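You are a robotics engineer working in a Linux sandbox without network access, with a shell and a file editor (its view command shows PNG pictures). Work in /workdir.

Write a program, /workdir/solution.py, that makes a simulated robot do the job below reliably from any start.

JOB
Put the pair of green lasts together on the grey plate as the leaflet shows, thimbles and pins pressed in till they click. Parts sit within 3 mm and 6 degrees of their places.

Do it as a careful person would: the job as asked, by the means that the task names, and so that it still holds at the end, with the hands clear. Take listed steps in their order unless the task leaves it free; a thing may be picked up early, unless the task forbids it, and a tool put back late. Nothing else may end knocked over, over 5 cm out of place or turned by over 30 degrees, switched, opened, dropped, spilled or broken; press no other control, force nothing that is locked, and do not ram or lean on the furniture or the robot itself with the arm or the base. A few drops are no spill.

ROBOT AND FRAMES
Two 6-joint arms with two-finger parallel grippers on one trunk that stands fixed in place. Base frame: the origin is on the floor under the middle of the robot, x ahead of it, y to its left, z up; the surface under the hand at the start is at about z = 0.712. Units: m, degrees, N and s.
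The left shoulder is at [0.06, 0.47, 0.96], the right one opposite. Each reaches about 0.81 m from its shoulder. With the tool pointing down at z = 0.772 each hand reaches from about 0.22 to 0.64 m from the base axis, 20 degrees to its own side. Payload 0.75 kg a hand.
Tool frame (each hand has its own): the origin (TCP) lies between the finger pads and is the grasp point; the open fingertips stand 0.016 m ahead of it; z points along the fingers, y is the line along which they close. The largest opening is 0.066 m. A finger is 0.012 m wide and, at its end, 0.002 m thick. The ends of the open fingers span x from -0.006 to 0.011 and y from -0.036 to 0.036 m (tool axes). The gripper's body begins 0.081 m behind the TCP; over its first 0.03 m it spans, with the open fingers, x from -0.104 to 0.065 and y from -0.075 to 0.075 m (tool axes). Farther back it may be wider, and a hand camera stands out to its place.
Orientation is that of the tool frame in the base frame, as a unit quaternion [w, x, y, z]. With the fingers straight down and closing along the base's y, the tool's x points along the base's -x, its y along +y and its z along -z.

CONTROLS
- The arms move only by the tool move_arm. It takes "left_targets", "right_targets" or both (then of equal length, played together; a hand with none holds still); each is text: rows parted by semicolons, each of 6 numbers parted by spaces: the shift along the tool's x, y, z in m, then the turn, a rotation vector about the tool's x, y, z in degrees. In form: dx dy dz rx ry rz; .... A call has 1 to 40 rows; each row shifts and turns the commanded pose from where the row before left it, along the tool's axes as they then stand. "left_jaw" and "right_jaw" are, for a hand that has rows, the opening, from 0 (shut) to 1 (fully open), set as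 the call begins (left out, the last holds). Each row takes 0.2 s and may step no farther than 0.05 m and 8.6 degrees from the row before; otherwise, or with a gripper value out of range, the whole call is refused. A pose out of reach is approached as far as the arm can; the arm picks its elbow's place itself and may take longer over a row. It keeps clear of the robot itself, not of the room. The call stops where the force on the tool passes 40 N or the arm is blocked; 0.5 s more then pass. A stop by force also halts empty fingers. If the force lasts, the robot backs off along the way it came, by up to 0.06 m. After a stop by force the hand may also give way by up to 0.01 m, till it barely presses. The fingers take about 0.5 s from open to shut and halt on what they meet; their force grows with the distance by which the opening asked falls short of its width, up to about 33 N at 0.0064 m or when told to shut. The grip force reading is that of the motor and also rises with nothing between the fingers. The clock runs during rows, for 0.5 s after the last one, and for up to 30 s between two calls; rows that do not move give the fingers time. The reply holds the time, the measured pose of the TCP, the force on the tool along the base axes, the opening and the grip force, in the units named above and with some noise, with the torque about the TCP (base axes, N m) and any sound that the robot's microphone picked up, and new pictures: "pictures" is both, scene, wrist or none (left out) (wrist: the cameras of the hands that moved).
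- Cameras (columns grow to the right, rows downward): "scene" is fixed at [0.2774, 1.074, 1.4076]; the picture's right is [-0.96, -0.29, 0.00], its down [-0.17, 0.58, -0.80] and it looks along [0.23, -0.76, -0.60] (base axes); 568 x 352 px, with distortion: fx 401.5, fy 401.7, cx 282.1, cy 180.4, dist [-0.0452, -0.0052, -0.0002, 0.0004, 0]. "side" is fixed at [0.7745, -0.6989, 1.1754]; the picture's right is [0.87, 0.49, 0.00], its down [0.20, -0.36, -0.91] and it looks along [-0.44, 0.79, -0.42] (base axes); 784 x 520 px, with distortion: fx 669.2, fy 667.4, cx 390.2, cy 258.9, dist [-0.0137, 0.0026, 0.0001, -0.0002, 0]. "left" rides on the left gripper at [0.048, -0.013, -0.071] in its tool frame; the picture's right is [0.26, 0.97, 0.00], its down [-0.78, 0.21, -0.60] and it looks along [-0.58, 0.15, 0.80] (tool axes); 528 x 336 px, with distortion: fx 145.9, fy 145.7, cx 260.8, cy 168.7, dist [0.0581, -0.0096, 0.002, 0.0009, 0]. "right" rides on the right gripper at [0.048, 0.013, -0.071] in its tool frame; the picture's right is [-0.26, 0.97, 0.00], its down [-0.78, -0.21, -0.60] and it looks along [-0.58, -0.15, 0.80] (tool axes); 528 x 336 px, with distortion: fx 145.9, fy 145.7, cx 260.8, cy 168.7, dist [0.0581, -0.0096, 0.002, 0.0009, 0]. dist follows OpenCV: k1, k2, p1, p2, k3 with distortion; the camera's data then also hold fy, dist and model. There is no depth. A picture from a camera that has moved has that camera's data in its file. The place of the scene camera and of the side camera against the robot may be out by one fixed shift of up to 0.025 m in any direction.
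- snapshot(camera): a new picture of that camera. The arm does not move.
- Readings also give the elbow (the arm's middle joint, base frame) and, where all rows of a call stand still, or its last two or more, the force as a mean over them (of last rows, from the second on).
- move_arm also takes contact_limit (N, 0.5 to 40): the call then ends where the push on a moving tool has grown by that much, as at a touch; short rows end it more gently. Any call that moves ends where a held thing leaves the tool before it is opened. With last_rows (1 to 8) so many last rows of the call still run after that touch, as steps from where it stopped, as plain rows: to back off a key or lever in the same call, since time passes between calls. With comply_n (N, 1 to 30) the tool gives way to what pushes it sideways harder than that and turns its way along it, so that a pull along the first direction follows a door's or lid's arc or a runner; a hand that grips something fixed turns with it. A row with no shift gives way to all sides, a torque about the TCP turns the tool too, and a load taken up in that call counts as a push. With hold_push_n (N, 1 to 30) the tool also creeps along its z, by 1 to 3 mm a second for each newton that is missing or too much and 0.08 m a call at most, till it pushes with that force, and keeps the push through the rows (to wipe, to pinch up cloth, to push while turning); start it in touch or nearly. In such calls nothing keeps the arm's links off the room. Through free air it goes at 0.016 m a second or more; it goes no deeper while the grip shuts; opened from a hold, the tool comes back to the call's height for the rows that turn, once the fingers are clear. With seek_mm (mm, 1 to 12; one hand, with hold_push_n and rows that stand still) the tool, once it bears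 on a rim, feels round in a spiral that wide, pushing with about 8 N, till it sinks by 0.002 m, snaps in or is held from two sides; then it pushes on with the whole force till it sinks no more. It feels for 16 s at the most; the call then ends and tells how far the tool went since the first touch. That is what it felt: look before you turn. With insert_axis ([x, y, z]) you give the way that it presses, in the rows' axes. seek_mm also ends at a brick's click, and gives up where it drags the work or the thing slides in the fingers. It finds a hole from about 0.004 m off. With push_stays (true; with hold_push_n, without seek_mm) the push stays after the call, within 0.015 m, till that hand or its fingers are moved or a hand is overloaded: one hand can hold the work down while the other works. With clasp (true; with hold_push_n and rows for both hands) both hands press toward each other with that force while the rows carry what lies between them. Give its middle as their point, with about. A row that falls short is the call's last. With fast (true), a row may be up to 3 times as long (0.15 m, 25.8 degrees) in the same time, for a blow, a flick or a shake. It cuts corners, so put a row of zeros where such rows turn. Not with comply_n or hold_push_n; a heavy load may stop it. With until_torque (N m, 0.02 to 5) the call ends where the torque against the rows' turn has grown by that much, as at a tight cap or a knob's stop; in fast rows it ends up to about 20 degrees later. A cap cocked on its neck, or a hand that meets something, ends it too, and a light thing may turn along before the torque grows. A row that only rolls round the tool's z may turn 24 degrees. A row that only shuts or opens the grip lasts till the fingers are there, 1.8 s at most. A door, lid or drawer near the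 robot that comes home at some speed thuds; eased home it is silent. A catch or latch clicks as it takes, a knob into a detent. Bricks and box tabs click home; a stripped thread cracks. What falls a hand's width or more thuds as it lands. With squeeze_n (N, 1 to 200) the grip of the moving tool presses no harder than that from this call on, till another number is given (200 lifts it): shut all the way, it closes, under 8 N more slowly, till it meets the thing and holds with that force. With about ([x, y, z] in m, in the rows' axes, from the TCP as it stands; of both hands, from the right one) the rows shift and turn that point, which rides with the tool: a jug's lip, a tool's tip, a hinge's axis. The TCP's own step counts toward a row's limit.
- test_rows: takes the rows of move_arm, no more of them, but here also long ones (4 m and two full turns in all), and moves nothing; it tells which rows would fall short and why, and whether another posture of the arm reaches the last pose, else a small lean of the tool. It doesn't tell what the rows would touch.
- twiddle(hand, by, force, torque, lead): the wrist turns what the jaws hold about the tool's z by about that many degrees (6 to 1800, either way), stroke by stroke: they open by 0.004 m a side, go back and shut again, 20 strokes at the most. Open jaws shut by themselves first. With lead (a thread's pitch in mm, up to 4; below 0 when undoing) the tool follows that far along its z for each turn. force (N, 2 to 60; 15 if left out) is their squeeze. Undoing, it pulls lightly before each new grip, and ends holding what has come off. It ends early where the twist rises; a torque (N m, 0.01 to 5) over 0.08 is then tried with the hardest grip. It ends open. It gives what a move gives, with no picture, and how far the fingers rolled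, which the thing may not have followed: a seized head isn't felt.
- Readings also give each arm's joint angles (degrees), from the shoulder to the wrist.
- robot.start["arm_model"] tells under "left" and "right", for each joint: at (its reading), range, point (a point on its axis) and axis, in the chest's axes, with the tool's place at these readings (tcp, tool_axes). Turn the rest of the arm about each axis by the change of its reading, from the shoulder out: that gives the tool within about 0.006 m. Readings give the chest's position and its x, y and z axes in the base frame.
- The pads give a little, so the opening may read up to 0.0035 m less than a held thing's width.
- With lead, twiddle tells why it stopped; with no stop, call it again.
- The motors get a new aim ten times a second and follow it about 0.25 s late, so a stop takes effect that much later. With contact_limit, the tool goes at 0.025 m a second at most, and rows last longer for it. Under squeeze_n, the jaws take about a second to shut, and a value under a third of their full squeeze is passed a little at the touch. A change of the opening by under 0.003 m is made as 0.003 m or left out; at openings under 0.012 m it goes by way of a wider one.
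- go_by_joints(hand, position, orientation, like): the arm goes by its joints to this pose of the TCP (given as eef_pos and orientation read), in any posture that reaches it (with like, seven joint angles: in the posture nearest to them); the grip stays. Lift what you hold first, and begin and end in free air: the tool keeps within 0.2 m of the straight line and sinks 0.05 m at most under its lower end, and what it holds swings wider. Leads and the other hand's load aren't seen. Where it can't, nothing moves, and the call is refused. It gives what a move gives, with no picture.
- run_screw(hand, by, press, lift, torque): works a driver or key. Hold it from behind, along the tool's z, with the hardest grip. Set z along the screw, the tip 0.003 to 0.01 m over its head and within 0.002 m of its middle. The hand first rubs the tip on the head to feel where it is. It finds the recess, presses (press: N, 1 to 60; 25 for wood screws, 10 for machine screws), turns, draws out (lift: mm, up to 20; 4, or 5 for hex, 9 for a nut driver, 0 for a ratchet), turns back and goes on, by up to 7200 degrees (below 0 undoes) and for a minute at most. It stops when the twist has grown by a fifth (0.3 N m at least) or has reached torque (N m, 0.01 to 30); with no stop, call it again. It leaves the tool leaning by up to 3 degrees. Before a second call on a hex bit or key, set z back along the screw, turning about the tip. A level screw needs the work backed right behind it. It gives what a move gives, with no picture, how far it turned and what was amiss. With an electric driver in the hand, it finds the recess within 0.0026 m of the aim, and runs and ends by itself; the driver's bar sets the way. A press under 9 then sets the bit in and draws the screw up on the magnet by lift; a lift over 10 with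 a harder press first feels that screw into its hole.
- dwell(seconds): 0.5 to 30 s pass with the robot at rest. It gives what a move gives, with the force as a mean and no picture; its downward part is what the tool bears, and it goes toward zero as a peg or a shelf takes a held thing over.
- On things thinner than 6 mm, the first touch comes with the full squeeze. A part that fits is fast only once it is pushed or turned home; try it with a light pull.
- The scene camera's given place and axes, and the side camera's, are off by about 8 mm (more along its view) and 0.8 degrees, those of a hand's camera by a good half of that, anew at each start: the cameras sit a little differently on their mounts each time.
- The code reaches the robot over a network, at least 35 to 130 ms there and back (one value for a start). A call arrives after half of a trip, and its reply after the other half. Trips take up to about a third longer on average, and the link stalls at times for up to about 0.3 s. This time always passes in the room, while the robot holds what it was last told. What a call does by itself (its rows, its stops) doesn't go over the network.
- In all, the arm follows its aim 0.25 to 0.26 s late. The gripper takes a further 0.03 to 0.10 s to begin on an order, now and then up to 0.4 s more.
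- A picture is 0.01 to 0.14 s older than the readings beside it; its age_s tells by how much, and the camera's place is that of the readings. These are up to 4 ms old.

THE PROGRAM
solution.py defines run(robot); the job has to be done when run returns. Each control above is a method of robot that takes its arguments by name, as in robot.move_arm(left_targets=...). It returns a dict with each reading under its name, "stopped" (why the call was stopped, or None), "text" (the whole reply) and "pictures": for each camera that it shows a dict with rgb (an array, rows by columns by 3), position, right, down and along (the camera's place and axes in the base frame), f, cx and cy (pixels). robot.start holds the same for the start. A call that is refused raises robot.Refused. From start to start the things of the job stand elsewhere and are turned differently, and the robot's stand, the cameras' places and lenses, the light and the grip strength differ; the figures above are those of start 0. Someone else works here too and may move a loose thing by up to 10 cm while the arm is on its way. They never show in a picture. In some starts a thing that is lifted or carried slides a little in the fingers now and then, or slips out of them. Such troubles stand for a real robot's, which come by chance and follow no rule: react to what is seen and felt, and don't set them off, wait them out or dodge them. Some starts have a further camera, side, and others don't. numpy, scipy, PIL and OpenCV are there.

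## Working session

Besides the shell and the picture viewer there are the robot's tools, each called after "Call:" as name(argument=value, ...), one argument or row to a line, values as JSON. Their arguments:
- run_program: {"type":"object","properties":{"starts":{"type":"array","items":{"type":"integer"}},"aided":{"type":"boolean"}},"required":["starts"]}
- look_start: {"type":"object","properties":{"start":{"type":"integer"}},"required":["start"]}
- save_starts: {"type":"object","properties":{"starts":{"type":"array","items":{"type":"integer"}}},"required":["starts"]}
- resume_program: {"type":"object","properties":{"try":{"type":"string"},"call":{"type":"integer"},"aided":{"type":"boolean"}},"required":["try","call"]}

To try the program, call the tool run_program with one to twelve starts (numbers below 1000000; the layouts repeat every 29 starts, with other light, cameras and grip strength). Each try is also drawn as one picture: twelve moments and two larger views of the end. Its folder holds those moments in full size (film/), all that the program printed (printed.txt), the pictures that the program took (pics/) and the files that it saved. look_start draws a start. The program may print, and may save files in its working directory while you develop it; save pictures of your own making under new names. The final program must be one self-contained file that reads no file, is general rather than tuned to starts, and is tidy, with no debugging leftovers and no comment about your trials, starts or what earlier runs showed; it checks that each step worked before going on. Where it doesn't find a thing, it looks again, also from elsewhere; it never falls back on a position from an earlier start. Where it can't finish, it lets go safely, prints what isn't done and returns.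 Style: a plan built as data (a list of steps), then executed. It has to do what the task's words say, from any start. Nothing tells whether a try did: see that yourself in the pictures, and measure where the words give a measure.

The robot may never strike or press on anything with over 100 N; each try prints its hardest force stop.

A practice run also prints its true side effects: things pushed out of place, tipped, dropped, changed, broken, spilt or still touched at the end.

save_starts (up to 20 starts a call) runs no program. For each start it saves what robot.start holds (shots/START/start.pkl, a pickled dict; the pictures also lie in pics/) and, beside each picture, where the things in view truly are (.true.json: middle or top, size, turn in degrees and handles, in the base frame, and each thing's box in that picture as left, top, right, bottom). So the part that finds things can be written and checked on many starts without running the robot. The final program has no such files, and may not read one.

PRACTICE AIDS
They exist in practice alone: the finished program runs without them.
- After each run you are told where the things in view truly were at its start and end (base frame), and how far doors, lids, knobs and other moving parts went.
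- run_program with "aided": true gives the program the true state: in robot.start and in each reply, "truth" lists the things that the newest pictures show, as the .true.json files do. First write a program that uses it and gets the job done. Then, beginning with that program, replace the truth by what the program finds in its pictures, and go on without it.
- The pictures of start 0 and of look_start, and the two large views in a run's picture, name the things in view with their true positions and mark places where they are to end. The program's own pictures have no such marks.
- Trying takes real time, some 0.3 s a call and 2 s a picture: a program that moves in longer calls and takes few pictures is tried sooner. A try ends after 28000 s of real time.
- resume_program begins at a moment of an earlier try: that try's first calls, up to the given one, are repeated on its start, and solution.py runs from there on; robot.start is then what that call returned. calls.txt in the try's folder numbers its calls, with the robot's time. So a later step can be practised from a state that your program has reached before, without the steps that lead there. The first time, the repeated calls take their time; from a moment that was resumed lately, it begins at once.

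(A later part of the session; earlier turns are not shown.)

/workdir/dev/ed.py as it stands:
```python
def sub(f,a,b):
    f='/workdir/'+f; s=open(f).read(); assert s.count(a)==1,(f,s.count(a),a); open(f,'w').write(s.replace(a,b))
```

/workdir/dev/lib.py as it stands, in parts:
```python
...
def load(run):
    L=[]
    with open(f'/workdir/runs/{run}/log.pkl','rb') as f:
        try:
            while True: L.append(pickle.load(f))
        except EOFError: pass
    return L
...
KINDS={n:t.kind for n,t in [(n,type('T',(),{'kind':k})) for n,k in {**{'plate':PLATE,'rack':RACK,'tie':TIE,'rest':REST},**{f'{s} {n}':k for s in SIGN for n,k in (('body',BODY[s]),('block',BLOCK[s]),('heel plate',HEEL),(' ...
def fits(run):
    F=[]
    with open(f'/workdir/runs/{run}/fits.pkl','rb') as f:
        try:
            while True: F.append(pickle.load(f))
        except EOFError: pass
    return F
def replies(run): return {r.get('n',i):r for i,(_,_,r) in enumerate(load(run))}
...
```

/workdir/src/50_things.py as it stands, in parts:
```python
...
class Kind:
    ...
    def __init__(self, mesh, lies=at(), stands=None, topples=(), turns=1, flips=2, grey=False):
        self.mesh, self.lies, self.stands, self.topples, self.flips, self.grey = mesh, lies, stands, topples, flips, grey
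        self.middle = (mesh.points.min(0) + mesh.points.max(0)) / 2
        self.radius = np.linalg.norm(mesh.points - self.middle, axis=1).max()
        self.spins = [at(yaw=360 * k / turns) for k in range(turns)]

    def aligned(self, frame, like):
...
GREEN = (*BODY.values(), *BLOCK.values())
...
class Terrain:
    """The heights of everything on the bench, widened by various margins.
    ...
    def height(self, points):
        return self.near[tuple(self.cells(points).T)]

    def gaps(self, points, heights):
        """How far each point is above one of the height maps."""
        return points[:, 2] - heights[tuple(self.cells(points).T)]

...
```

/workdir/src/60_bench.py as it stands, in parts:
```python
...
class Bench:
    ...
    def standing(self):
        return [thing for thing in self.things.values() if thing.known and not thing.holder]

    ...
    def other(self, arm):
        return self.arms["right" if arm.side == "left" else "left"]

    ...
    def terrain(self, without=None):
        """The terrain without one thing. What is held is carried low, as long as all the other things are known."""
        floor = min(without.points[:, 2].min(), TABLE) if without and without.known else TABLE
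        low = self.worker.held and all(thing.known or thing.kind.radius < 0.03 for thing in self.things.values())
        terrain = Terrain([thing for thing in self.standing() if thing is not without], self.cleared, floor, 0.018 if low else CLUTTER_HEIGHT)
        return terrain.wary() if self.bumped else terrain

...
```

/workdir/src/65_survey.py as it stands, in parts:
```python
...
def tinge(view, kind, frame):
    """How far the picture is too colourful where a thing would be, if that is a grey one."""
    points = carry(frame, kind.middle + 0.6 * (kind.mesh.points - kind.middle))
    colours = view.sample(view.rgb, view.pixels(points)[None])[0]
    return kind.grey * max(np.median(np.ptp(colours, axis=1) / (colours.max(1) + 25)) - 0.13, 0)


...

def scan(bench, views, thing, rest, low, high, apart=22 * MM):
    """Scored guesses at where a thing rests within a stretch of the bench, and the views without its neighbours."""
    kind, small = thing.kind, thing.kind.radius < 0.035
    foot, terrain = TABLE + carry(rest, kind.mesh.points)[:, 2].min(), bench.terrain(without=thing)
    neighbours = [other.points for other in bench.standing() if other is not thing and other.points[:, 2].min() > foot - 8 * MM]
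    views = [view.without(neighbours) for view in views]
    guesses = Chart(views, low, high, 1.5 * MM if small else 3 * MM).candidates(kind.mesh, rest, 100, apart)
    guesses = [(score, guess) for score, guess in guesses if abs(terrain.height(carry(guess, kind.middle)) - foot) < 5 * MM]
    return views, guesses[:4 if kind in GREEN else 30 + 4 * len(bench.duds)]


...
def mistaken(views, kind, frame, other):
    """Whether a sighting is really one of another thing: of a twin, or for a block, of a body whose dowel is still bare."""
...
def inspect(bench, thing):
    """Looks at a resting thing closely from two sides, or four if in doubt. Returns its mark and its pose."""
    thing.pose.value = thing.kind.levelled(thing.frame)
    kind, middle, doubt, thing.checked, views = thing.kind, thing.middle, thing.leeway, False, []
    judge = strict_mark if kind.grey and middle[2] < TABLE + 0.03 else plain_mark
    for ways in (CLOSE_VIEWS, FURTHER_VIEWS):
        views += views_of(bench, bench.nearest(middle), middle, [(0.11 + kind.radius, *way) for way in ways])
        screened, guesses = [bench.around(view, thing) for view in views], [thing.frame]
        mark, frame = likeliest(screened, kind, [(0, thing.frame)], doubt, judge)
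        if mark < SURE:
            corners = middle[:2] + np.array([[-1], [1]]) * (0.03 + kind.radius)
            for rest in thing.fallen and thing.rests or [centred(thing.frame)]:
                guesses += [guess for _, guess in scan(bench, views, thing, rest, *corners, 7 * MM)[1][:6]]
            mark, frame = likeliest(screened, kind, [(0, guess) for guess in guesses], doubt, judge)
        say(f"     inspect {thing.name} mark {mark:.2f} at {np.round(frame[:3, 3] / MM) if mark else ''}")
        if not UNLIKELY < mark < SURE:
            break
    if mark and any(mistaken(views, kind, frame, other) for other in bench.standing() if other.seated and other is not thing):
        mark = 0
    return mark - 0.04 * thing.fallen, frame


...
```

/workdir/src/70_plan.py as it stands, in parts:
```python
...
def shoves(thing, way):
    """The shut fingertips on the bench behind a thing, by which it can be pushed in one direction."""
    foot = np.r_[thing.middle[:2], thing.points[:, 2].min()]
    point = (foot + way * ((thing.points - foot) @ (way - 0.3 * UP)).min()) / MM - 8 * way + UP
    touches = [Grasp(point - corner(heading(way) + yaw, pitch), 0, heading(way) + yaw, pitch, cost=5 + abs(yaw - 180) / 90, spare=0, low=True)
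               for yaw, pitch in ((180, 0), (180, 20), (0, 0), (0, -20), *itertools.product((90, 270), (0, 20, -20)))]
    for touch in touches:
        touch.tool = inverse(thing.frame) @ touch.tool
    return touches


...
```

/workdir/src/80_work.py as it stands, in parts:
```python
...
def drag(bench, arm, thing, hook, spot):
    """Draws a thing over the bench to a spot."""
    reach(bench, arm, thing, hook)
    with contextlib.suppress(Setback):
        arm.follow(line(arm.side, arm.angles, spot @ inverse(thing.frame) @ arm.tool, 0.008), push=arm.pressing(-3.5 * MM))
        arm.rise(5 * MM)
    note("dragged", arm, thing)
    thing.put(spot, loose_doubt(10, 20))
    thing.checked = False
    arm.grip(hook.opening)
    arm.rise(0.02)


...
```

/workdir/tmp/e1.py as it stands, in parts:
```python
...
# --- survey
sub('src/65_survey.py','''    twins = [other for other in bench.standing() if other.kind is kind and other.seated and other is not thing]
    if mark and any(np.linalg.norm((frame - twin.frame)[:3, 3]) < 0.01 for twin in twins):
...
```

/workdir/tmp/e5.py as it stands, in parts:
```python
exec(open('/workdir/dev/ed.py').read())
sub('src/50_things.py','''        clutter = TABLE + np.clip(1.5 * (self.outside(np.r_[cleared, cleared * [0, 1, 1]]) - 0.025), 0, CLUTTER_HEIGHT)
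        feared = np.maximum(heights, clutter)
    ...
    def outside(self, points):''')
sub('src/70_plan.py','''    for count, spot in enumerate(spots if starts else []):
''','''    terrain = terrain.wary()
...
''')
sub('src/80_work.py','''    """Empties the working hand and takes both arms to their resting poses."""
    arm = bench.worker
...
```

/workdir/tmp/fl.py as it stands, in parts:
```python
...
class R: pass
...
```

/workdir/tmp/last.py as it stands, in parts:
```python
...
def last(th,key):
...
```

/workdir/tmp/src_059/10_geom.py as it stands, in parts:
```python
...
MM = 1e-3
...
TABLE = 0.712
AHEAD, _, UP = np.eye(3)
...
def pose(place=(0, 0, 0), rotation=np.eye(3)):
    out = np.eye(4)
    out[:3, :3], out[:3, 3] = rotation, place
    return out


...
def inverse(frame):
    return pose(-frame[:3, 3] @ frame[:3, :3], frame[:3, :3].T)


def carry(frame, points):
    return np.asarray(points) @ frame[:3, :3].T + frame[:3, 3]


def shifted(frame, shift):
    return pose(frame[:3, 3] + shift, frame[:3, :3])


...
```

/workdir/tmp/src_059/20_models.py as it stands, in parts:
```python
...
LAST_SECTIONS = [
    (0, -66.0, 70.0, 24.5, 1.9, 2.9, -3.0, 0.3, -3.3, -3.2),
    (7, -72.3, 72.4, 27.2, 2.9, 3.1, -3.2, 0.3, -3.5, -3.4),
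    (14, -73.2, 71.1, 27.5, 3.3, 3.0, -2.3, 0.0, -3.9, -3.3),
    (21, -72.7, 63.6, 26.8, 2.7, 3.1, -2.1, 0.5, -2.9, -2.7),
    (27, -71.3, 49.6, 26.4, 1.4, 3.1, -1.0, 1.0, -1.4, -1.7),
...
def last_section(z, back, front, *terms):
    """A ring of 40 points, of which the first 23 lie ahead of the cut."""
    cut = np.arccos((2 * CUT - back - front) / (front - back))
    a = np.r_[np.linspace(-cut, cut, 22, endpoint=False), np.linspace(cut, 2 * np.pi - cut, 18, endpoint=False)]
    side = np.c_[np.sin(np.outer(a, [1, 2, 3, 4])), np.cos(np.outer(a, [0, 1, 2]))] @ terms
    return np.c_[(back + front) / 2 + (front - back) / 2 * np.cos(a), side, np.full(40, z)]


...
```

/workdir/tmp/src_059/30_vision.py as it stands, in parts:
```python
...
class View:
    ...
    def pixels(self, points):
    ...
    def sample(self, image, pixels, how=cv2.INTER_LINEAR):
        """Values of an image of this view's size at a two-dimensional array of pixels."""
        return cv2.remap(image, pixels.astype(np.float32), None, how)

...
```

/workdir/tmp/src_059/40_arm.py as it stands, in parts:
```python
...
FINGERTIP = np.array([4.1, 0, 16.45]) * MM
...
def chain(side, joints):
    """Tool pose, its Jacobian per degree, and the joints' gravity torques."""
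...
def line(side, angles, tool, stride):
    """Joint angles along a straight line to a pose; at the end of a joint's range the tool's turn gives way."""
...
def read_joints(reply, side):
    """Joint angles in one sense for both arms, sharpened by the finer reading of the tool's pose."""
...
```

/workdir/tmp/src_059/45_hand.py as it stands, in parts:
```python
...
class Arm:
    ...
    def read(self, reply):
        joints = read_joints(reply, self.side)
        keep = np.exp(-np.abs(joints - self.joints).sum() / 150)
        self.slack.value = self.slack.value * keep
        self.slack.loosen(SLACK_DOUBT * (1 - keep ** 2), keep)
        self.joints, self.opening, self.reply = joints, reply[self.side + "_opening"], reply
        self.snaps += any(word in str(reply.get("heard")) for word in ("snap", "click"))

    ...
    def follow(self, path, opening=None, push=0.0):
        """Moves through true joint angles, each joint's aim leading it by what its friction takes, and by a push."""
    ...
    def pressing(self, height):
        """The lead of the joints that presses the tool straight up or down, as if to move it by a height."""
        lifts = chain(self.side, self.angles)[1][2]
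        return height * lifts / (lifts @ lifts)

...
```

Call:
run_program(
  starts=[284,285,286,287,288,289],
  aided=true,
)

```text
start 284: the program ran to its end; ended at 951 s after 313 calls; force stops 0; side effects: none; picture: runs/062_start284/film.png
truly, at the start (base frame, m): heel plate middle [0.292, 0.197, 0.718], turned 180.0 degrees; left last body middle [0.428, 0.215, 0.744], turned -1.0 degrees; left instep block middle [0.321, 0.297, 0.727], turned 166.0 degrees; heel plate middle [0.294, -0.07, 0.718], turned -59.0 degrees; right last body middle [0.434, -0.093, 0.744], turned 4.0 degrees; right instep block middle [0.492, -0.314, 0.727], turned 4.0 degrees; pair tie middle [0.362, 0.361, 0.734], turned 4.0 degrees; steel thimble middle [0.327, -0.157, 0.719], turned -149.0 degrees; brass pin middle [0.382, -0.215, 0.745], turned -100.0 degrees; steel thimble middle [0.497, -0.16, 0.719], turned -79.0 degrees; brass pin middle [0.425, -0.223, 0.745], turned -100.0 degrees; right shoe last middle [0.635, 0.231, 0.749], turned 3.0 degrees; tie rest middle [0.362, 0.361, 0.723], turned 4.0 degrees; right shoe last middle [0.357, 0.453, 0.748], turned -2.0 degrees; leaflet middle [0.59, 0.54, 0.845], turned -90.0 degrees; right lasted sandal middle [0.357, 0.451, 0.747], turned -2.0 degrees
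truly, at the end (base frame, m): heel plate middle [0.292, 0.197, 0.718], turned 180.0 degrees; left last body middle [0.428, 0.216, 0.744], turned 0.0 degrees; left instep block middle [0.378, 0.159, 0.741], turned -99.0 degrees; heel plate middle [0.294, -0.07, 0.718], turned -59.0 degrees; right last body middle [0.434, -0.093, 0.744], turned 4.0 degrees; right instep block middle [0.492, -0.314, 0.727], turned 4.0 degrees; pair tie middle [0.362, 0.361, 0.734], turned 4.0 degrees; steel thimble middle [0.327, -0.157, 0.719], turned -149.0 degrees; brass pin middle [0.382, -0.215, 0.745], turned -100.0 degrees; steel thimble middle [0.497, -0.16, 0.719], turned -79.0 degrees; brass pin middle [0.425, -0.223, 0.745], turned -100.0 degrees; heel strap middle [0.306, 0.454, 0.765], turned to 0.0 degrees (shut 0.0, open 150.0); right shoe last middle [0.357, 0.453, 0.748], turned -2.0 degrees; tie rest middle [0.362, 0.361, 0.723], turned 4.0 degrees; heel strap middle [0.306, 0.535, 0.765], turned to 0.0 degrees (shut 0.0, open 150.0); right lasted sandal middle [0.357, 0.451, 0.747], turned -2.0 degrees
truly, parts that move: heel strap turns from 0 (shut) to 150 (open) degrees: 0 at the start, 0 to 0 on the way, 0 at the end; heel strap turns from 0 (shut) to 150 (open) degrees: 0 at the start, 0 to 0 on the way, 0 at the end; heel strap turns from 0 (shut) to 150 (open) degrees: 0 at the start, 0 to 0 on the way, 0 at the end
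To ready the left block: there is no way to move the left body
To ready the left block: there is no way to move the left body
RESULT left block False 62 calls

start 285: the program ran to its end; ended at 1038 s after 359 calls; force stops 2, the hardest at 58 N; side effects: none; picture: runs/062_start285/film.png
truly, at the start (base frame, m): heel plate middle [0.367, 0.288, 0.718], turned 72.0 degrees; left last body middle [0.403, 0.218, 0.743], turned -179.0 degrees; left instep block middle [0.267, 0.249, 0.727], turned -171.0 degrees; heel plate middle [0.303, -0.307, 0.718], turned -63.0 degrees; right last body middle [0.295, -0.07, 0.743], turned -178.0 degrees; right instep block middle [0.449, -0.096, 0.727], turned -87.0 degrees; pair tie middle [0.322, 0.349, 0.734], turned 12.0 degrees; steel thimble middle [0.301, -0.14, 0.719], turned 133.0 degrees; brass pin middle [0.339, -0.224, 0.745], turned -95.0 degrees; steel thimble middle [0.471, 0.021, 0.719], turned -179.0 degrees; brass pin middle [0.382, -0.228, 0.745], turned -95.0 degrees; pin rack middle [0.36, -0.226, 0.723], turned -95.0 degrees; tie rest middle [0.322, 0.349, 0.723], turned 12.0 degrees; right shoe last middle [0.586, 0.231, 0.749], turned 3.0 degrees; right shoe last middle [0.307, 0.453, 0.748], turned -2.0 degrees; right lasted sandal middle [0.307, 0.451, 0.747], turned -2.0 degrees
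truly, at the end (base frame, m): heel plate middle [0.367, 0.288, 0.718], turned 72.0 degrees; left last body middle [0.404, 0.219, 0.744], turned -180.0 degrees; left instep block middle [0.325, 0.192, 0.737], turned 137.0 degrees; heel plate middle [0.303, -0.307, 0.718], turned -63.0 degrees; right last body middle [0.295, -0.07, 0.743], turned -178.0 degrees; right instep block middle [0.449, -0.096, 0.727], turned -87.0 degrees; pair tie middle [0.322, 0.349, 0.734], turned 12.0 degrees; steel thimble middle [0.301, -0.14, 0.719], turned 133.0 degrees; brass pin middle [0.339, -0.224, 0.745], turned -95.0 degrees; steel thimble middle [0.471, 0.021, 0.719], turned -179.0 degrees; brass pin middle [0.382, -0.228, 0.745], turned -95.0 degrees; heel strap middle [0.256, 0.454, 0.765], turned to 0.0 degrees (shut 0.0, open 150.0); right shoe last middle [0.307, 0.453, 0.748], turned -2.0 degrees; tie rest middle [0.322, 0.349, 0.723], turned 12.0 degrees; heel strap middle [0.256, 0.535, 0.765], turned to 0.0 degrees (shut 0.0, open 150.0); right lasted sandal middle [0.307, 0.451, 0.747], turned -2.0 degrees
truly, parts that move: heel strap turns from 0 (shut) to 150 (open) degrees: 0 at the start, 0 to 0 on the way, 0 at the end; heel strap turns from 0 (shut) to 150 (open) degrees: 0 at the start, 0 to 0 on the way, 0 at the end; heel strap turns from 0 (shut) to 150 (open) degrees: 0 at the start, 0 to 0 on the way, 0 at the end
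To ready the left block: there is no way to move the left block
To ready the left block: there is no way to move the left block
RESULT left block False 167 calls

start 286: the program ran to its end; ended at 2267 s after 832 calls; force stops 0; side effects: none; picture: runs/062_start286/film.png
truly, at the start (base frame, m): heel plate middle [0.549, 0.304, 0.718], turned -92.0 degrees; left last body middle [0.488, 0.224, 0.744], turned -9.0 degrees; left instep block middle [0.345, 0.298, 0.727], turned 63.0 degrees; heel plate middle [0.336, -0.173, 0.718], turned 48.0 degrees; right last body middle [0.448, -0.075, 0.744], turned 7.0 degrees; right instep block middle [0.555, -0.301, 0.727], turned -2.0 degrees; pair tie middle [0.538, 0.36, 0.734], turned 3.0 degrees; steel thimble middle [0.328, -0.038, 0.719], turned -113.0 degrees; brass pin middle [0.454, -0.217, 0.745], turned -75.0 degrees; steel thimble middle [0.556, -0.113, 0.719], turned 146.0 degrees; brass pin middle [0.497, -0.205, 0.745], turned -75.0 degrees; heel strap middle [0.356, 0.454, 0.765], turned to 0.0 degrees (shut 0.0, open 150.0); right shoe last middle [0.407, 0.453, 0.748], turned -2.0 degrees; tie rest middle [0.538, 0.36, 0.723], turned 3.0 degrees; right lasted sandal middle [0.407, 0.451, 0.747], turned -2.0 degrees; pairing plate middle [0.454, 0.07, 0.727], turned -90.0 degrees
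truly, at the end (base frame, m): heel plate middle [0.549, 0.304, 0.718], turned -92.0 degrees; left last body middle [0.359, 0.214, 0.744], turned 60.0 degrees; left instep block middle [0.432, 0.206, 0.727], turned -119.0 degrees; heel plate middle [0.334, 0.012, 0.718], turned 3.0 degrees; right last body middle [0.506, -0.283, 0.744], turned -180.0 degrees; right instep block middle [0.353, -0.166, 0.727], turned -120.0 degrees; pair tie middle [0.538, 0.36, 0.734], turned 3.0 degrees; steel thimble middle [0.328, -0.038, 0.719], turned -113.0 degrees; brass pin middle [0.452, -0.217, 0.745], turned -90.0 degrees; steel thimble middle [0.556, -0.112, 0.719], turned 146.0 degrees; brass pin middle [0.497, -0.208, 0.746], turned -72.0 degrees; heel strap middle [0.354, 0.457, 0.765], turned to 0.0 degrees (shut 0.0, open 150.0); heel strap middle [0.356, 0.535, 0.765], turned to 0.0 degrees (shut 0.0, open 150.0); right shoe last middle [0.405, 0.458, 0.748], turned 1.0 degrees; right lasted sandal middle [0.405, 0.456, 0.747], turned 1.0 degrees; left shoe last middle [0.407, 0.534, 0.748], turned 0.0 degrees
truly, parts that move: heel strap turns from 0 (shut) to 150 (open) degrees: 0 at the start, 0 to 0 on the way, 0 at the end; heel strap turns from 0 (shut) to 150 (open) degrees: 0 at the start, 0 to 0 on the way, 0 at the end; heel strap turns from 0 (shut) to 150 (open) degrees: 0 at the start, 0 to 0 on the way, 0 at the end; heel strap turns from 0 (shut) to 150 (open) degrees: 0 at the start, 0 to 0 on the way, 0 at the end
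RESULT right block True 51 calls
RESULT right block True 91 calls
RESULT right heel plate True 34 calls
RESULT right block True 89 calls
RESULT right heel plate True 88 calls
To ready the left block: there is no way to move the left body
RESULT left block True 175 calls
RESULT right block True 200 calls

start 287: the program ran to its end; ended at 1157 s after 351 calls; force stops 0; side effects: none; picture: runs/062_start287/film.png
truly, at the start (base frame, m): heel plate middle [0.603, 0.13, 0.718], turned 95.0 degrees; left last body middle [0.48, 0.066, 0.744], turned 5.0 degrees; left instep block middle [0.509, 0.153, 0.727], turned 15.0 degrees; heel plate middle [0.372, -0.157, 0.718], turned 46.0 degrees; right last body middle [0.48, -0.267, 0.744], turned -14.0 degrees; right instep block middle [0.568, -0.506, 0.727], turned -176.0 degrees; pair tie middle [0.529, 0.223, 0.734], turned -9.0 degrees; steel thimble middle [0.603, -0.251, 0.719], turned -131.0 degrees; brass pin middle [0.468, -0.361, 0.745], turned -98.0 degrees; steel thimble middle [0.497, -0.449, 0.719], turned -87.0 degrees; brass pin middle [0.511, -0.367, 0.745], turned -98.0 degrees; heel strap middle [0.406, 0.304, 0.765], turned to 0.0 degrees (shut 0.0, open 150.0); right shoe last middle [0.457, 0.303, 0.748], turned -2.0 degrees; tie rest middle [0.529, 0.223, 0.723], turned -9.0 degrees; pairing plate middle [0.504, -0.08, 0.727], turned -90.0 degrees; right lasted sandal middle [0.457, 0.301, 0.747], turned -2.0 degrees
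truly, at the end (base frame, m): heel plate middle [0.603, 0.13, 0.718], turned 95.0 degrees; left last body middle [0.48, 0.066, 0.744], turned 5.0 degrees; left instep block middle [0.431, 0.151, 0.727], turned 167.0 degrees; heel plate middle [0.528, -0.062, 0.73], turned 135.0 degrees; right last body middle [0.476, -0.286, 0.744], turned -14.0 degrees; right instep block middle [0.408, -0.398, 0.727], turned 19.0 degrees; pair tie middle [0.53, 0.224, 0.734], turned -8.0 degrees; steel thimble middle [0.603, -0.251, 0.719], turned -131.0 degrees; brass pin middle [0.467, -0.359, 0.746], turned -98.0 degrees; steel thimble middle [0.501, -0.451, 0.719], turned -91.0 degrees; brass pin middle [0.513, -0.366, 0.746], turned -106.0 degrees; heel strap middle [0.406, 0.385, 0.765], turned to 0.0 degrees (shut 0.0, open 150.0); heel strap middle [0.406, 0.304, 0.765], turned to 0.0 degrees (shut 0.0, open 150.0); heel strap middle [0.399, 0.49, 0.765], turned to 0.0 degrees (shut 0.0, open 150.0); left shoe last middle [0.457, 0.384, 0.748], turned 0.0 degrees; right shoe last middle [0.457, 0.303, 0.748], turned -2.0 degrees
truly, parts that move: heel strap turns from 0 (shut) to 150 (open) degrees: 0 at the start, 0 to 0 on the way, 0 at the end; heel strap turns from 0 (shut) to 150 (open) degrees: 0 at the start, 0 to 0 on the way, 0 at the end; heel strap turns from 0 (shut) to 150 (open) degrees: 0 at the start, 0 to 0 on the way, 0 at the end; heel strap turns from 0 (shut) to 150 (open) degrees: 0 at the start, 0 to 0 on the way, 0 at the end
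To ready the right block: the right block is not where it was
To ready the right block: the fingers have missed the right block
RESULT right block True 140 calls
RESULT left block True 36 calls
To ready the right heel plate: there is no way to move the right heel plate
To ready the right heel plate: there is no way to move the right heel plate
RESULT right heel plate False 71 calls

start 288: the program ran to its end; ended at 547 s after 197 calls; force stops 0; side effects: none; picture: runs/062_start288/film.png
truly, at the start (base frame, m): heel plate middle [0.427, 0.187, 0.718], turned -92.0 degrees; left last body middle [0.395, 0.113, 0.743], turned 4.0 degrees; left instep block middle [0.523, 0.175, 0.727], turned 37.0 degrees; heel plate middle [0.415, -0.411, 0.718], turned 166.0 degrees; right last body middle [0.435, -0.166, 0.744], turned 0.0 degrees; right instep block middle [0.464, -0.255, 0.727], turned -151.0 degrees; pair tie middle [0.515, 0.275, 0.734], turned -9.0 degrees; steel thimble middle [0.535, -0.188, 0.719], turned -174.0 degrees; brass pin middle [0.432, -0.325, 0.745], turned -90.0 degrees; steel thimble middle [0.33, -0.146, 0.719], turned 154.0 degrees; brass pin middle [0.476, -0.325, 0.745], turned -90.0 degrees; pin rack middle [0.454, -0.325, 0.723], turned -90.0 degrees; pairing plate middle [0.454, -0.03, 0.727], turned -90.0 degrees; heel strap middle [0.356, 0.354, 0.765], turned to 0.0 degrees (shut 0.0, open 150.0); right shoe last middle [0.407, 0.353, 0.748], turned -2.0 degrees; right lasted sandal middle [0.407, 0.351, 0.747], turned -2.0 degrees
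truly, at the end (base frame, m): heel plate middle [0.427, 0.187, 0.718], turned -92.0 degrees; left last body middle [0.395, 0.113, 0.743], turned 4.0 degrees; left instep block middle [0.523, 0.175, 0.727], turned 37.0 degrees; heel plate middle [0.415, -0.411, 0.718], turned 166.0 degrees; right last body middle [0.435, -0.166, 0.744], turned 0.0 degrees; right instep block middle [0.539, -0.29, 0.725], turned -85.0 degrees; pair tie middle [0.515, 0.275, 0.734], turned -9.0 degrees; steel thimble middle [0.535, -0.188, 0.719], turned -174.0 degrees; brass pin middle [0.432, -0.325, 0.745], turned -90.0 degrees; steel thimble middle [0.334, -0.034, 0.719], turned -39.0 degrees; brass pin middle [0.476, -0.325, 0.745], turned -90.0 degrees; heel strap middle [0.356, 0.354, 0.765], turned to 0.0 degrees (shut 0.0, open 150.0); heel strap middle [0.356, 0.435, 0.765], turned to 0.0 degrees (shut 0.0, open 150.0); right shoe last middle [0.407, 0.353, 0.748], turned -2.0 degrees; left shoe last middle [0.407, 0.434, 0.748], turned 0.0 degrees; heel strap middle [0.349, 0.54, 0.765], turned to 0.0 degrees (shut 0.0, open 150.0)
truly, parts that move: heel strap turns from 0 (shut) to 150 (open) degrees: 0 at the start, 0 to 0 on the way, 0 at the end; heel strap turns from 0 (shut) to 150 (open) degrees: 0 at the start, 0 to 0 on the way, 0 at the end; heel strap turns from 0 (shut) to 150 (open) degrees: 0 at the start, 0 to 0 on the way, 0 at the end; heel strap turns from 0 (shut) to 150 (open) degrees: 0 at the start, 0 to 0 on the way, 0 at the end
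To ready the right block: there is no way to move the right body
To ready the right block: there is no way to move the right body
RESULT right block False 97 calls

start 289: the program ran to its end; ended at 3083 s after 874 calls; force stops 0; side effects: none; picture: runs/062_start289/film.png
truly, at the start (base frame, m): heel plate middle [0.598, 0.285, 0.718], turned -134.0 degrees; left last body middle [0.543, 0.179, 0.743], turned 180.0 degrees; left instep block middle [0.373, 0.252, 0.727], turned 80.0 degrees; heel plate middle [0.6, -0.349, 0.718], turned 44.0 degrees; right last body middle [0.523, -0.127, 0.743], turned -3.0 degrees; right instep block middle [0.437, -0.204, 0.727], turned 173.0 degrees; pair tie middle [0.503, 0.3, 0.734], turned 30.0 degrees; steel thimble middle [0.458, -0.36, 0.719], turned -113.0 degrees; brass pin middle [0.468, -0.281, 0.745], turned -86.0 degrees; steel thimble middle [0.537, -0.35, 0.719], turned -174.0 degrees; brass pin middle [0.512, -0.278, 0.745], turned -86.0 degrees; pairing plate middle [0.504, 0.02, 0.727], turned -90.0 degrees; pin rack middle [0.49, -0.28, 0.723], turned -86.0 degrees; heel strap middle [0.406, 0.404, 0.765], turned to 0.0 degrees (shut 0.0, open 150.0); tie rest middle [0.503, 0.3, 0.723], turned 30.0 degrees; right shoe last middle [0.457, 0.403, 0.748], turned -2.0 degrees
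truly, at the end (base frame, m): heel plate middle [0.523, 0.083, 0.73], turned -30.0 degrees; left last body middle [0.388, 0.211, 0.744], turned 118.0 degrees; left instep block middle [0.644, 0.146, 0.735], turned -1.0 degrees; heel plate middle [0.763, -0.2, 0.726], turned 124.0 degrees; right last body middle [0.523, -0.127, 0.743], turned -3.0 degrees; right instep block middle [0.437, -0.204, 0.727], turned 173.0 degrees; pair tie middle [0.502, 0.302, 0.734], turned 28.0 degrees; steel thimble middle [0.458, -0.36, 0.719], turned -113.0 degrees; brass pin middle [0.468, -0.281, 0.745], turned -86.0 degrees; steel thimble middle [0.537, -0.35, 0.719], turned -174.0 degrees; brass pin middle [0.512, -0.278, 0.745], turned -86.0 degrees; heel strap middle [0.406, 0.404, 0.765], turned to 0.0 degrees (shut 0.0, open 150.0); heel strap middle [0.406, 0.485, 0.765], turned to 0.0 degrees (shut 0.0, open 150.0); right shoe last middle [0.457, 0.403, 0.748], turned -2.0 degrees; left shoe last middle [0.457, 0.484, 0.748], turned 0.0 degrees; right lasted sandal middle [0.457, 0.401, 0.747], turned -2.0 degrees
truly, parts that move: heel strap turns from 0 (shut) to 150 (open) degrees: 0 at the start, 0 to 0 on the way, 0 at the end; heel strap turns from 0 (shut) to 150 (open) degrees: 0 at the start, 0 to 0 on the way, 0 at the end; heel strap turns from 0 (shut) to 150 (open) degrees: 0 at the start, 0 to 0 on the way, 0 at the end
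To ready the left block: the left arm was stopped: stopped in row 3 (left hand): the held thing left the tool; the commanded pose is now the measured one
RESULT left block True 174 calls
To ready the left block: the left arm was stopped: stopped in row 4 (left hand): the held thing left the tool; the commanded pose is now the measured one
To ready the left block: the fingers have missed the left block
RESULT left block True 193 calls
RESULT left heel plate True 34 calls
RESULT left block True 50 calls
To ready the right heel plate: the right heel plate is not in sight
To ready the right heel plate: the right heel plate is not in sight
RESULT right heel plate False 314 calls
```

```bash
cd /workdir; for s in 284 285 287 288; do echo "--- $s"; sed -n '/####/,$p' runs/062_start$s/notes.txt | grep -E "####|located|==|DROPPED|dragged|!!!!|\*\*|RESULT" | sed -E 's/ op [0-9.]+ F \[[^]]*\]//; s/  +/ /g' | cut -c1-135; done
```

```text
--- 284
######## left block
 258 located l T [321 297 727] y166 t0 est [328.2 293.4 727.3] y166 t0
 286 ** heard thud stopped None
 286 DROPPED l T [371 156 747] y-126 t91 est [459.6 162.9 862.3] y-106 t84 THUD
 295 located l T [378 159 741] y-99 t109 est [466.7 193.3 727.1] y-28 t113
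!!!! there is no way to move the left body
 306 located l T [378 159 741] y-99 t109 est [413. 233.9 724.2] y19 t114
!!!! there is no way to move the left body
RESULT left block False 62 calls
--- 285
######## left block
 197 located l T [267 249 727] y-171 t0 est [272.6 248.9 727.3] y-171 t0
 221 ** heard thud stopped None
 221 DROPPED l T [325 192 737] y137 t27 est [337.4 228.2 884.5] y-105 t75 THUD
 230 located l T [325 192 737] y137 t27 est [330.7 190.8 736.7] y136 t28
 257 == left body cost 9.2 relay l T [404 219 744] y-180 t0 est [407.8 219.2 743.8] y-179 t0
 277 ** heard None stopped stopped in row 5 (left hand): the force on the tool passed its limit at 58 N (the readings are from after th
 277 dragged l T [404 219 744] y-180 t0 est [407.9 218.8 744. ] y-179 t0
 285 located l T [325 192 737] y137 t27 est [330.5 190.6 736.6] y138 t30
!!!! there is no way to move the left block
 292 located l T [325 192 737] y137 t27 est [330.5 190.4 736.8] y138 t28
 330 == left body cost 9.2 relay l T [404 219 744] y-180 t0 est [407.8 219.3 743.7] y-180 t0
 348 ** heard None stopped stopped in row 5 (left hand): the force on the tool passed its limit at 46 N (the readings are from after th
 348 dragged l T [404 219 744] y-180 t0 est [408. 218.9 743.9] y-180 t0
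 356 located l T [325 192 737] y137 t27 est [330.6 190.6 736.5] y137 t29
!!!! there is no way to move the left block
RESULT left block False 167 calls
--- 287
######## right block
 109 located r T [ 568 -506 727] y-176 t0 est [ 580.3 -499.6 727.4] y-174 t0
 130 DROPPED r T [ 467 -407 726] y73 t119 est [ 491.5 -376.6 829.8] y-93 t72
 138 located r T [ 467 -407 726] y73 t119 est [ 506.5 -290.1 739.5] y-19 t177
 150 == right block cost 9.2 relay r T [ 472 -412 726] y67 t115 est [ 506.5 -290.1 739.5] y-19 t177
!!!! the right block is not where it was
 160 located r T [ 472 -412 726] y66 t115 est [ 506.3 -274.9 736.7] y-16 t174
 165 == right block cost 9.2 relay r T [ 472 -412 726] y66 t115 est [ 506.3 -274.9 736.7] y-16 t174
!!!! the fingers have missed the right block
 199 located r T [ 472 -412 726] y66 t115 est [ 481.6 -409.2 726.3] y67 t117
 208 == right block cost 3.0 relay r T [ 472 -412 726] y66 t115 est [ 481.8 -410.9 726.8] y66 t114
 244 located r T [ 408 -398 727] y19 t0 est [ 415.4 -394.1 726.5] y19 t1
RESULT right block True 140 calls
######## left block
 250 located l T [509 153 727] y15 t0 est [507.8 159.2 727.4] y16 t0
 272 DROPPED l T [431 151 727] y167 t0 est [452.7 136.6 828.6] y-150 t70
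 280 located l T [431 151 727] y167 t0 est [433.8 154.9 726.3] y169 t1
RESULT left block True 36 calls
######## right heel plate
 287 located r T [ 372 -157 718] y46 t0 est [ 377.6 -152.7 718.5] y47 t0
 308 ** heard thud stopped None
 308 DROPPED r T [528 -62 730] y135 t144 est [ 435.7 -128.1 891. ] y13 t83 THUD
 337 located r T [528 -62 730] y135 t144 est [533. -52.8 727.4] y137 t144
!!!! there is no way to move the right heel plate
 347 located r T [528 -62 730] y135 t144 est [533.3 -53.4 725.8] y139 t145
!!!! there is no way to move the right heel plate
RESULT right heel plate False 71 calls
--- 288
######## right block
 105 located r T [ 464 -255 727] y-151 t0 est [ 467. -253.1 727.4] y-151 t0
 129 DROPPED r T [ 539 -291 724] y-84 t120 est [ 412.1 -206.8 861.4] y-163 t73
 137 located r T [ 539 -290 725] y-85 t119 est [ 395.8 -149.4 723.1] y178 t118
!!!! there is no way to move the right body
 148 located r T [ 539 -290 725] y-85 t119 est [ 395.6 -157.6 721.9] y171 t121
 153 == left thimble cost 3.7 relay r T [ 330 -146 719] y154 t86 est [ 331.8 -146.8 718.7] y-107 t85
 190 located r T [ 539 -290 725] y-85 t119 est [ 396.5 -156.1 721.5] y170 t123
!!!! there is no way to move the right body
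RESULT right block False 97 calls
```

```bash
cd /workdir && for s in 286 289; do echo "--- $s"; sed -n '/####/,$p' runs/062_start$s/notes.txt | grep -E "located|==|DROPPED|dragged|!!!!|RESULT| lifted" | sed -E 's/ F \[[^]]*\]//; s/ d [-0-9. |]+ T/ T/; s/(located|DROPPED|relay) +[lr] op [0-9.]+/\1/; s/(relay|lifted.*op [0-9.]+) .*/\1/; s/  +/ /g' | cut -c1-100 | tr '\n' ';' | sed 's/RESULT/\nRESULT/g'; echo; done; cat > tmp/q.py <<'EOF'
exec(open('/workdir/dev/lib.py').read())
L=load('062_start285')
for n in (275,276,277,347,348):
    name,kw,r=L[n]; j=read_joints(r,'left'); T=chain('left',j)[0]
    print(n,len(kw.get('left_targets','').split(';')),'tip',np.round(carry(T,FINGERTIP)/MM,1),'z',T[:3,2],'x',T[:3,0],'F',r['left_ft_force'], kw.get('left_targets','').split(';')[-2:][0][:32])
EOF
python3 tmp/q.py
```

```text
--- 286
 106 located T [ 555 -301 727] y-2 t0 est [ 546.4 -301.3 727.3] y-2 t0; 125 lifted r op 44.8; 127 DROPPED T [438 -6 739] y-175 t0 est [475.3 -97.7 865.7] y60 t74; 152 located T [438 -6 739] y-175 t0 est [430.4 -7.1 741.1] y-174 t1;
RESULT right block True 51 calls; 156 located T [438 -6 739] y-175 t0 est [430.7 -5.9 741.2] y-175 t1; 177 lifted r op 44.3; 180 DROPPED T [503 -41 735] y93 t15 est [428.7 -61.6 879. ] y123 t82; 189 located T [503 -41 735] y93 t15 est [496.9 -42.1 730.1] y96 t17; 198 == right body cost 4.8 relay; 219 lifted r op 51.8; 243 located T [503 -41 735] y93 t15 est [495.5 -42.4 734.5] y93 t16;
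RESULT right block True 91 calls; 249 located T [ 336 -173 718] y48 t0 est [ 326.8 -176.4 718.5] y50 t0; 266 lifted r op 23.4; 269 DROPPED T [435 16 730] y-149 t0 est [400.7 16.7 825.2] y170 t72; 277 located T [435 16 730] y-149 t0 est [427.5 15.5 730. ] y-147 t3;
RESULT right heel plate True 34 calls; 283 located T [503 -41 735] y93 t15 est [495.5 -42.3 734.7] y93 t16; 306 lifted r op 44.6; 308 DROPPED T [508 -44 726] y51 t120 est [ 479.4 -158.5 877.8] y178 t81 THUD; 316 located T [507 -44 726] y52 t119 est [498.2 -48.2 727.6] y53 t119; 325 == right block cost 2.7 relay; 341 lifted r op 30.6; 366 located T [ 434 -172 727] y-136 t0 est [ 427.3 -173.4 727. ] y-135 t2;
RESULT right block True 89 calls; 372 located T [435 16 730] y-149 t0 est [427.7 16.1 728.6] y-148 t1; 388 lifted l op 23.4; 392 DROPPED T [491 -50 718] y-167 t0 est [414.1 32.7 816.6] y176 t61; 400 located T [491 -50 718] y-167 t0 est [484.4 -52.2 716.8] y-167 t2; 408 == right heel plate cost 3.4 relay; 430 lifted r op 23.4; 454 located T [334 12 718] y3 t0 est [325.3 11.3 718.6] y3 t0;
RESULT right heel plate True 88 calls; 460 located T [345 298 727] y63 t0 est [334.9 297.1 727.3] y64 t0; 479 lifted l op 44.6; 482 DROPPED T [425 379 727] y-162 t0 est [406.6 266.7 836.8] y54 t77; 494 located T [425 379 727] y-162 t0 est [464.6 238. 741. ] y-52 t91;!!!! there is no way to move the left body; 506 located T [425 379 727] y-162 t0 est [465.9 233. 740.9] y-52 t91; 534 == left body cost 5.9 relay; 552 lifted l op 52.2; 585 located T [425 379 727] y-162 t0 est [417.2 380.3 726.5] y-161 t1; 590 == left block cost 5.5 relay; 610 lifted l op 44.6; 629 located T [432 206 727] y-119 t0 est [424.4 207.3 727.4] y-119 t0;
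RESULT left block True 175 calls; 635 located T [ 434 -172 727] y-136 t0 est [ 426.9 -172. 727.3] y-136 t2; 656 lifted r op 44.5; 659 DROPPED T [471 -65 722] y-35 t130 est [ 473.3 -192. 888. ] y46 t73; 667 located T [471 -61 725] y-41 t119 est [ 373.7 -177.2 728.1] y-78 t178; 677 == left body cost 3.5 relay; 693 lifted l op 51.7; 723 located T [471 -61 725] y-41 t119 est [461.4 -60.5 724.5] y-41 t118; 732 == right block cost 3.4 relay; 750 lifted r op 30.6; 770 located T [ 442 -160 727] y18 t0 est [ 432.7 -162.3 726. ] y18 t2; 785 == right block cost 5.7 relay; 808 lifted r op 43.5; 829 located T [ 353 -166 727] y-120 t0 est [ 344.2 -167.4 727.5] y-121 t0;
RESULT right block True 200 calls;
--- 289
 115 located T [373 252 727] y80 t0 est [369. 249.5 727.4] y81 t0; 134 lifted l op 44.6; 137 DROPPED T [523 236 720] y14 t138 est [511. 212. 831.9] y113 t80; 145 located T [523 236 720] y14 t138 est [519.2 234.1 722.2] y14 t138; 154 == left block cost 12.7 relay; 174 dragged l op 0.0 T [547 250 720] y24 t138 est [519.8 233.2 721.3] y15 t138; 182 located T [547 250 720] y24 t138 est [544.1 247.4 721.9] y24 t138; 186 == left block cost 4.4 relay;!!!! the left arm was stopped: stopped in row 3 (left hand): the held thing left the tool; the comma; 207 located T [540 245 725] y16 t118 est [536.1 242.6 725.2] y17 t118; 211 == left block cost 6.3 relay; 226 lifted l op 32.5; 246 located T [420 149 725] y-12 t119 est [416. 147.5 724.9] y-12 t118; 250 == left block cost 3.1 relay; 265 lifted l op 30.2; 283 located T [429 153 727] y169 t0 est [428.1 151.4 727.5] y170 t1;
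RESULT left block True 174 calls; 287 located T [429 153 727] y169 t0 est [428.1 151.3 727.5] y170 t1; 307 lifted l op 44.3; 309 DROPPED T [538 116 727] y-85 t150 est [485.6 162. 865.7] y163 t80; 317 located T [538 115 726] y-83 t153 est [536.8 114.4 727.7] y-78 t151; 325 == left body cost 7.0 relay; 342 lifted l op 38.6; 360 located T [538 115 726] y-83 t153 est [535.5 115.5 727.3] y-83 t153; 369 == left block cost 4.0 relay;!!!! the left arm was stopped: stopped in row 4 (left hand): the held thing left the tool; the comma; 393 located T [533 119 727] y-80 t180 est [530.7 118.6 729.1] y-80 t180; 403 == left block cost 5.8 relay;!!!! the fingers have missed the left block; 426 located T [536 117 725] y-42 t146 est [533. 116. 726.6] y-42 t146; 435 == left block cost 5.7 relay; 454 lifted l op 42.2; 476 located T [491 229 727] y111 t0 est [489.2 226.1 727.2] y111 t1;
RESULT left block True 193 calls; 481 located T [598 285 718] y-134 t0 est [595.3 284.6 718.5] y-134 t0; 499 lifted l op 23.2; 501 DROPPED T [523 83 730] y-30 t0 est [520.2 98.2 844. ] y-12 t77 THUD; 510 located T [523 83 730] y-30 t0 est [523.6 82.4 728.1] y-30 t0;
RESULT left heel plate True 34 calls; 515 located T [491 229 727] y111 t0 est [489.1 226.2 727.2] y111 t1; 536 lifted l op 44.6; 538 DROPPED T [645 145 735] y-2 t14 est [478.4 241.4 889.3] y108 t73 THUD; 560 located T [644 146 735] y-1 t15 est [641.6 145.5 734.3] y-1 t16;
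RESULT left block True 50 calls; 568 located T [ 600 -349 718] y44 t0 est [ 598.9 -351.3 718.5] y44 t0; 586 lifted r op 23.4; 589 DROPPED T [ 763 -200 726] y124 t148 est [ 587.6 -235.5 838.4] y-45 t74 THUD;!!!! the right heel plate is not in sight;!!!! the right heel plate is not in sight;
RESULT right heel plate False 314 calls;
275 1 tip [324.2 243.4 713.5] z [-0.14 -0.32 -0.94] x [ 0.28  0.9  -0.34] F [0.2, 1.7, 15.3] 0.0012959 -0.0018793 0.0020244 0
276 1 tip [324.2 243.5 713.5] z [-0.14 -0.32 -0.94] x [ 0.27  0.9  -0.34] F [-2.7, -0.9, 14.1] -0.0016221 0.0027005 -0.0025176 
277 13 tip [329.9 240.4 713.7] z [-0.18 -0.31 -0.94] x [ 0.29  0.89 -0.35] F [-7.9, 4.1, 12.9]  -0.0003264 0.0077091 -0.0001194
347 1 tip [324.3 243.8 713.5] z [-0.13 -0.32 -0.94] x [ 0.28  0.9  -0.34] F [-11.2, 9.3, 18.9] -0.0015370 0.0025691 -0.0023905 
348 13 tip [327.9 241.8 714. ] z [-0.17 -0.3  -0.94] x [ 0.27  0.9  -0.34] F [2.7, -0.3, 3.8]  -0.0002836 0.0077128 -0.0001141
```

```bash
cd /workdir && cat > tmp/e6.py <<'EOF'
exec(open('/workdir/dev/ed.py').read())
sub('src/50_things.py','''        self.radius = np.linalg.norm(mesh.points - self.middle, axis=1).max()
''','''        self.radius = np.linalg.norm(mesh.points - self.middle, axis=1).max()
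        self.core = self.middle + 0.6 * (mesh.points - self.middle)
''')
sub('src/65_survey.py','''    points = carry(frame, kind.middle + 0.6 * (kind.mesh.points - kind.middle))
    colours = view.sample(view.rgb, view.pixels(points)[None])[0]
''','''    colours = view.sample(view.rgb, view.pixels(carry(frame, kind.core))[None])[0]
''')
sub('src/65_survey.py','''def scan(bench, views''','''def buried(thing, frame, terrain):
    """Whether a fallen green thing, which is easily taken for a part of another, would lie inside something at a pose."""
    return thing.fallen and thing.kind in GREEN and np.mean(terrain.gaps(carry(frame, thing.kind.core), terrain.near) < -3 * MM) > 0.15


def scan(bench, views''')
sub('src/65_survey.py','''    guesses = [(score, guess) for score, guess in guesses if abs(terrain.height(carry(guess, kind.middle)) - foot) < 5 * MM]
''','''    guesses = [(score, guess) for score, guess in guesses
               if abs(terrain.height(carry(guess, kind.middle)) - foot) < 5 * MM and not buried(thing, guess, terrain)]
''')
sub('src/65_survey.py','''    if mark and any(mistaken(views, kind, frame, other) for other in bench.standing() if other.seated and other is not thing):
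''','''    others = [other for other in bench.standing() if other.seated and other is not thing]
    if mark and (buried(thing, frame, bench.terrain(without=thing)) or any(mistaken(views, kind, frame, other) for other in others)):
''')
sub('src/70_plan.py','''    """The shut fingertips on the bench behind a thing''','''    """The shut fingertips just over the bench behind a thing''')
sub('src/70_plan.py','''- 8 * way + UP
''','''- 8 * way + 4 * UP
''')
sub('src/70_plan.py','''cost=5 + abs(yaw - 180) / 90, spare=0, low=True)''','''cost=5 + abs(yaw - 180) / 90, spare=0)''')
sub('src/80_work.py','''    with contextlib.suppress(Setback):
        arm.follow(line(arm.side, arm.angles, spot @ inverse(thing.frame) @ arm.tool, 0.008), push=arm.pressing(-3.5 * MM))
''','''    end = shifted(spot @ inverse(thing.frame) @ arm.tool, UP * 2 * MM * (not hook.low))
    with contextlib.suppress(Setback):
        arm.follow(line(arm.side, arm.angles, end, 0.008), push=arm.pressing(-3.5 * MM * hook.low))
''')
sub('src/80_work.py','''    """Draws a thing over the bench to a spot."""''','''    """Draws or pushes a thing over the bench to a spot."""''')
EOF
python3 tmp/e6.py; cat > tmp/q.py <<'EOF'
exec(open('/workdir/dev/lib.py').read())
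r=last_section(*LAST_SECTIONS[5])[:23]
for x in range(-20,21,5):
    lo=np.interp(x,r[:12,0],r[:12,1]); hi=np.interp(x,r[:10:-1,0],r[:10:-1,1]); print(x,round(hi-lo,1),round((hi+lo)/2,1),end='; ')
print()
class T: pass
for run in sorted(glob.glob('/workdir/runs/062_*')):
    run=run.split('/')[-1]; F=fits(run); R=replies(run); last={}; out=[]
    for f in F:
        for n in ('left block','right block'):
            fr=f['frames'].get(n)
            if fr is None or f['opening']<0.06 or (n in last and np.linalg.norm((fr-last[n])[:3,3])<0.008) or f['name']!=n: continue
            last[n]=fr; th=[]
            for k,v in f['frames'].items():
                if k!=n: t=T(); t.kind=KINDS[k]; t.points=carry(v,t.kind.mesh.points); t.seated=True; th.append(t)
            ter=Terrain(th,np.zeros((0,3)),TABLE,0); m=carry(fr,KINDS[n].middle)
            tr=[np.linalg.norm(t['centre']-m) for t in R[f['n']].get('truth') or [] if 'instep' in t['name'] and 'centre' in t]
            out.append(('' if min(tr+[1])<0.02 else 'FALSE:')+f"{np.mean(ter.gaps(carry(fr,KINDS[n].core),ter.near)<-3*MM):.2f}")
    print(run,*out,flush=True)
EOF
timeout 300 python3 tmp/q.py
```

```text
-20 46.0 1.9; -15 46.3 1.9; -10 46.5 1.8; -5 46.6 1.8; 0 46.7 1.7; 5 46.4 1.5; 10 45.9 1.4; 15 44.7 1.2; 20 42.3 0.9; 
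062_start284 0.00 0.00 FALSE:0.94 FALSE:0.73
062_start285 0.00 0.00 0.00
062_start286 0.00 0.25 0.00 0.00 FALSE:0.92 0.00 FALSE:0.72 0.00 0.00
062_start287 0.00 0.00 FALSE:0.47 0.00 0.00 0.00
062_start288 0.00 0.00 FALSE:0.90 FALSE:1.00
062_start289 0.00 0.00 0.00 0.00 0.00 0.00 0.00 0.00
```

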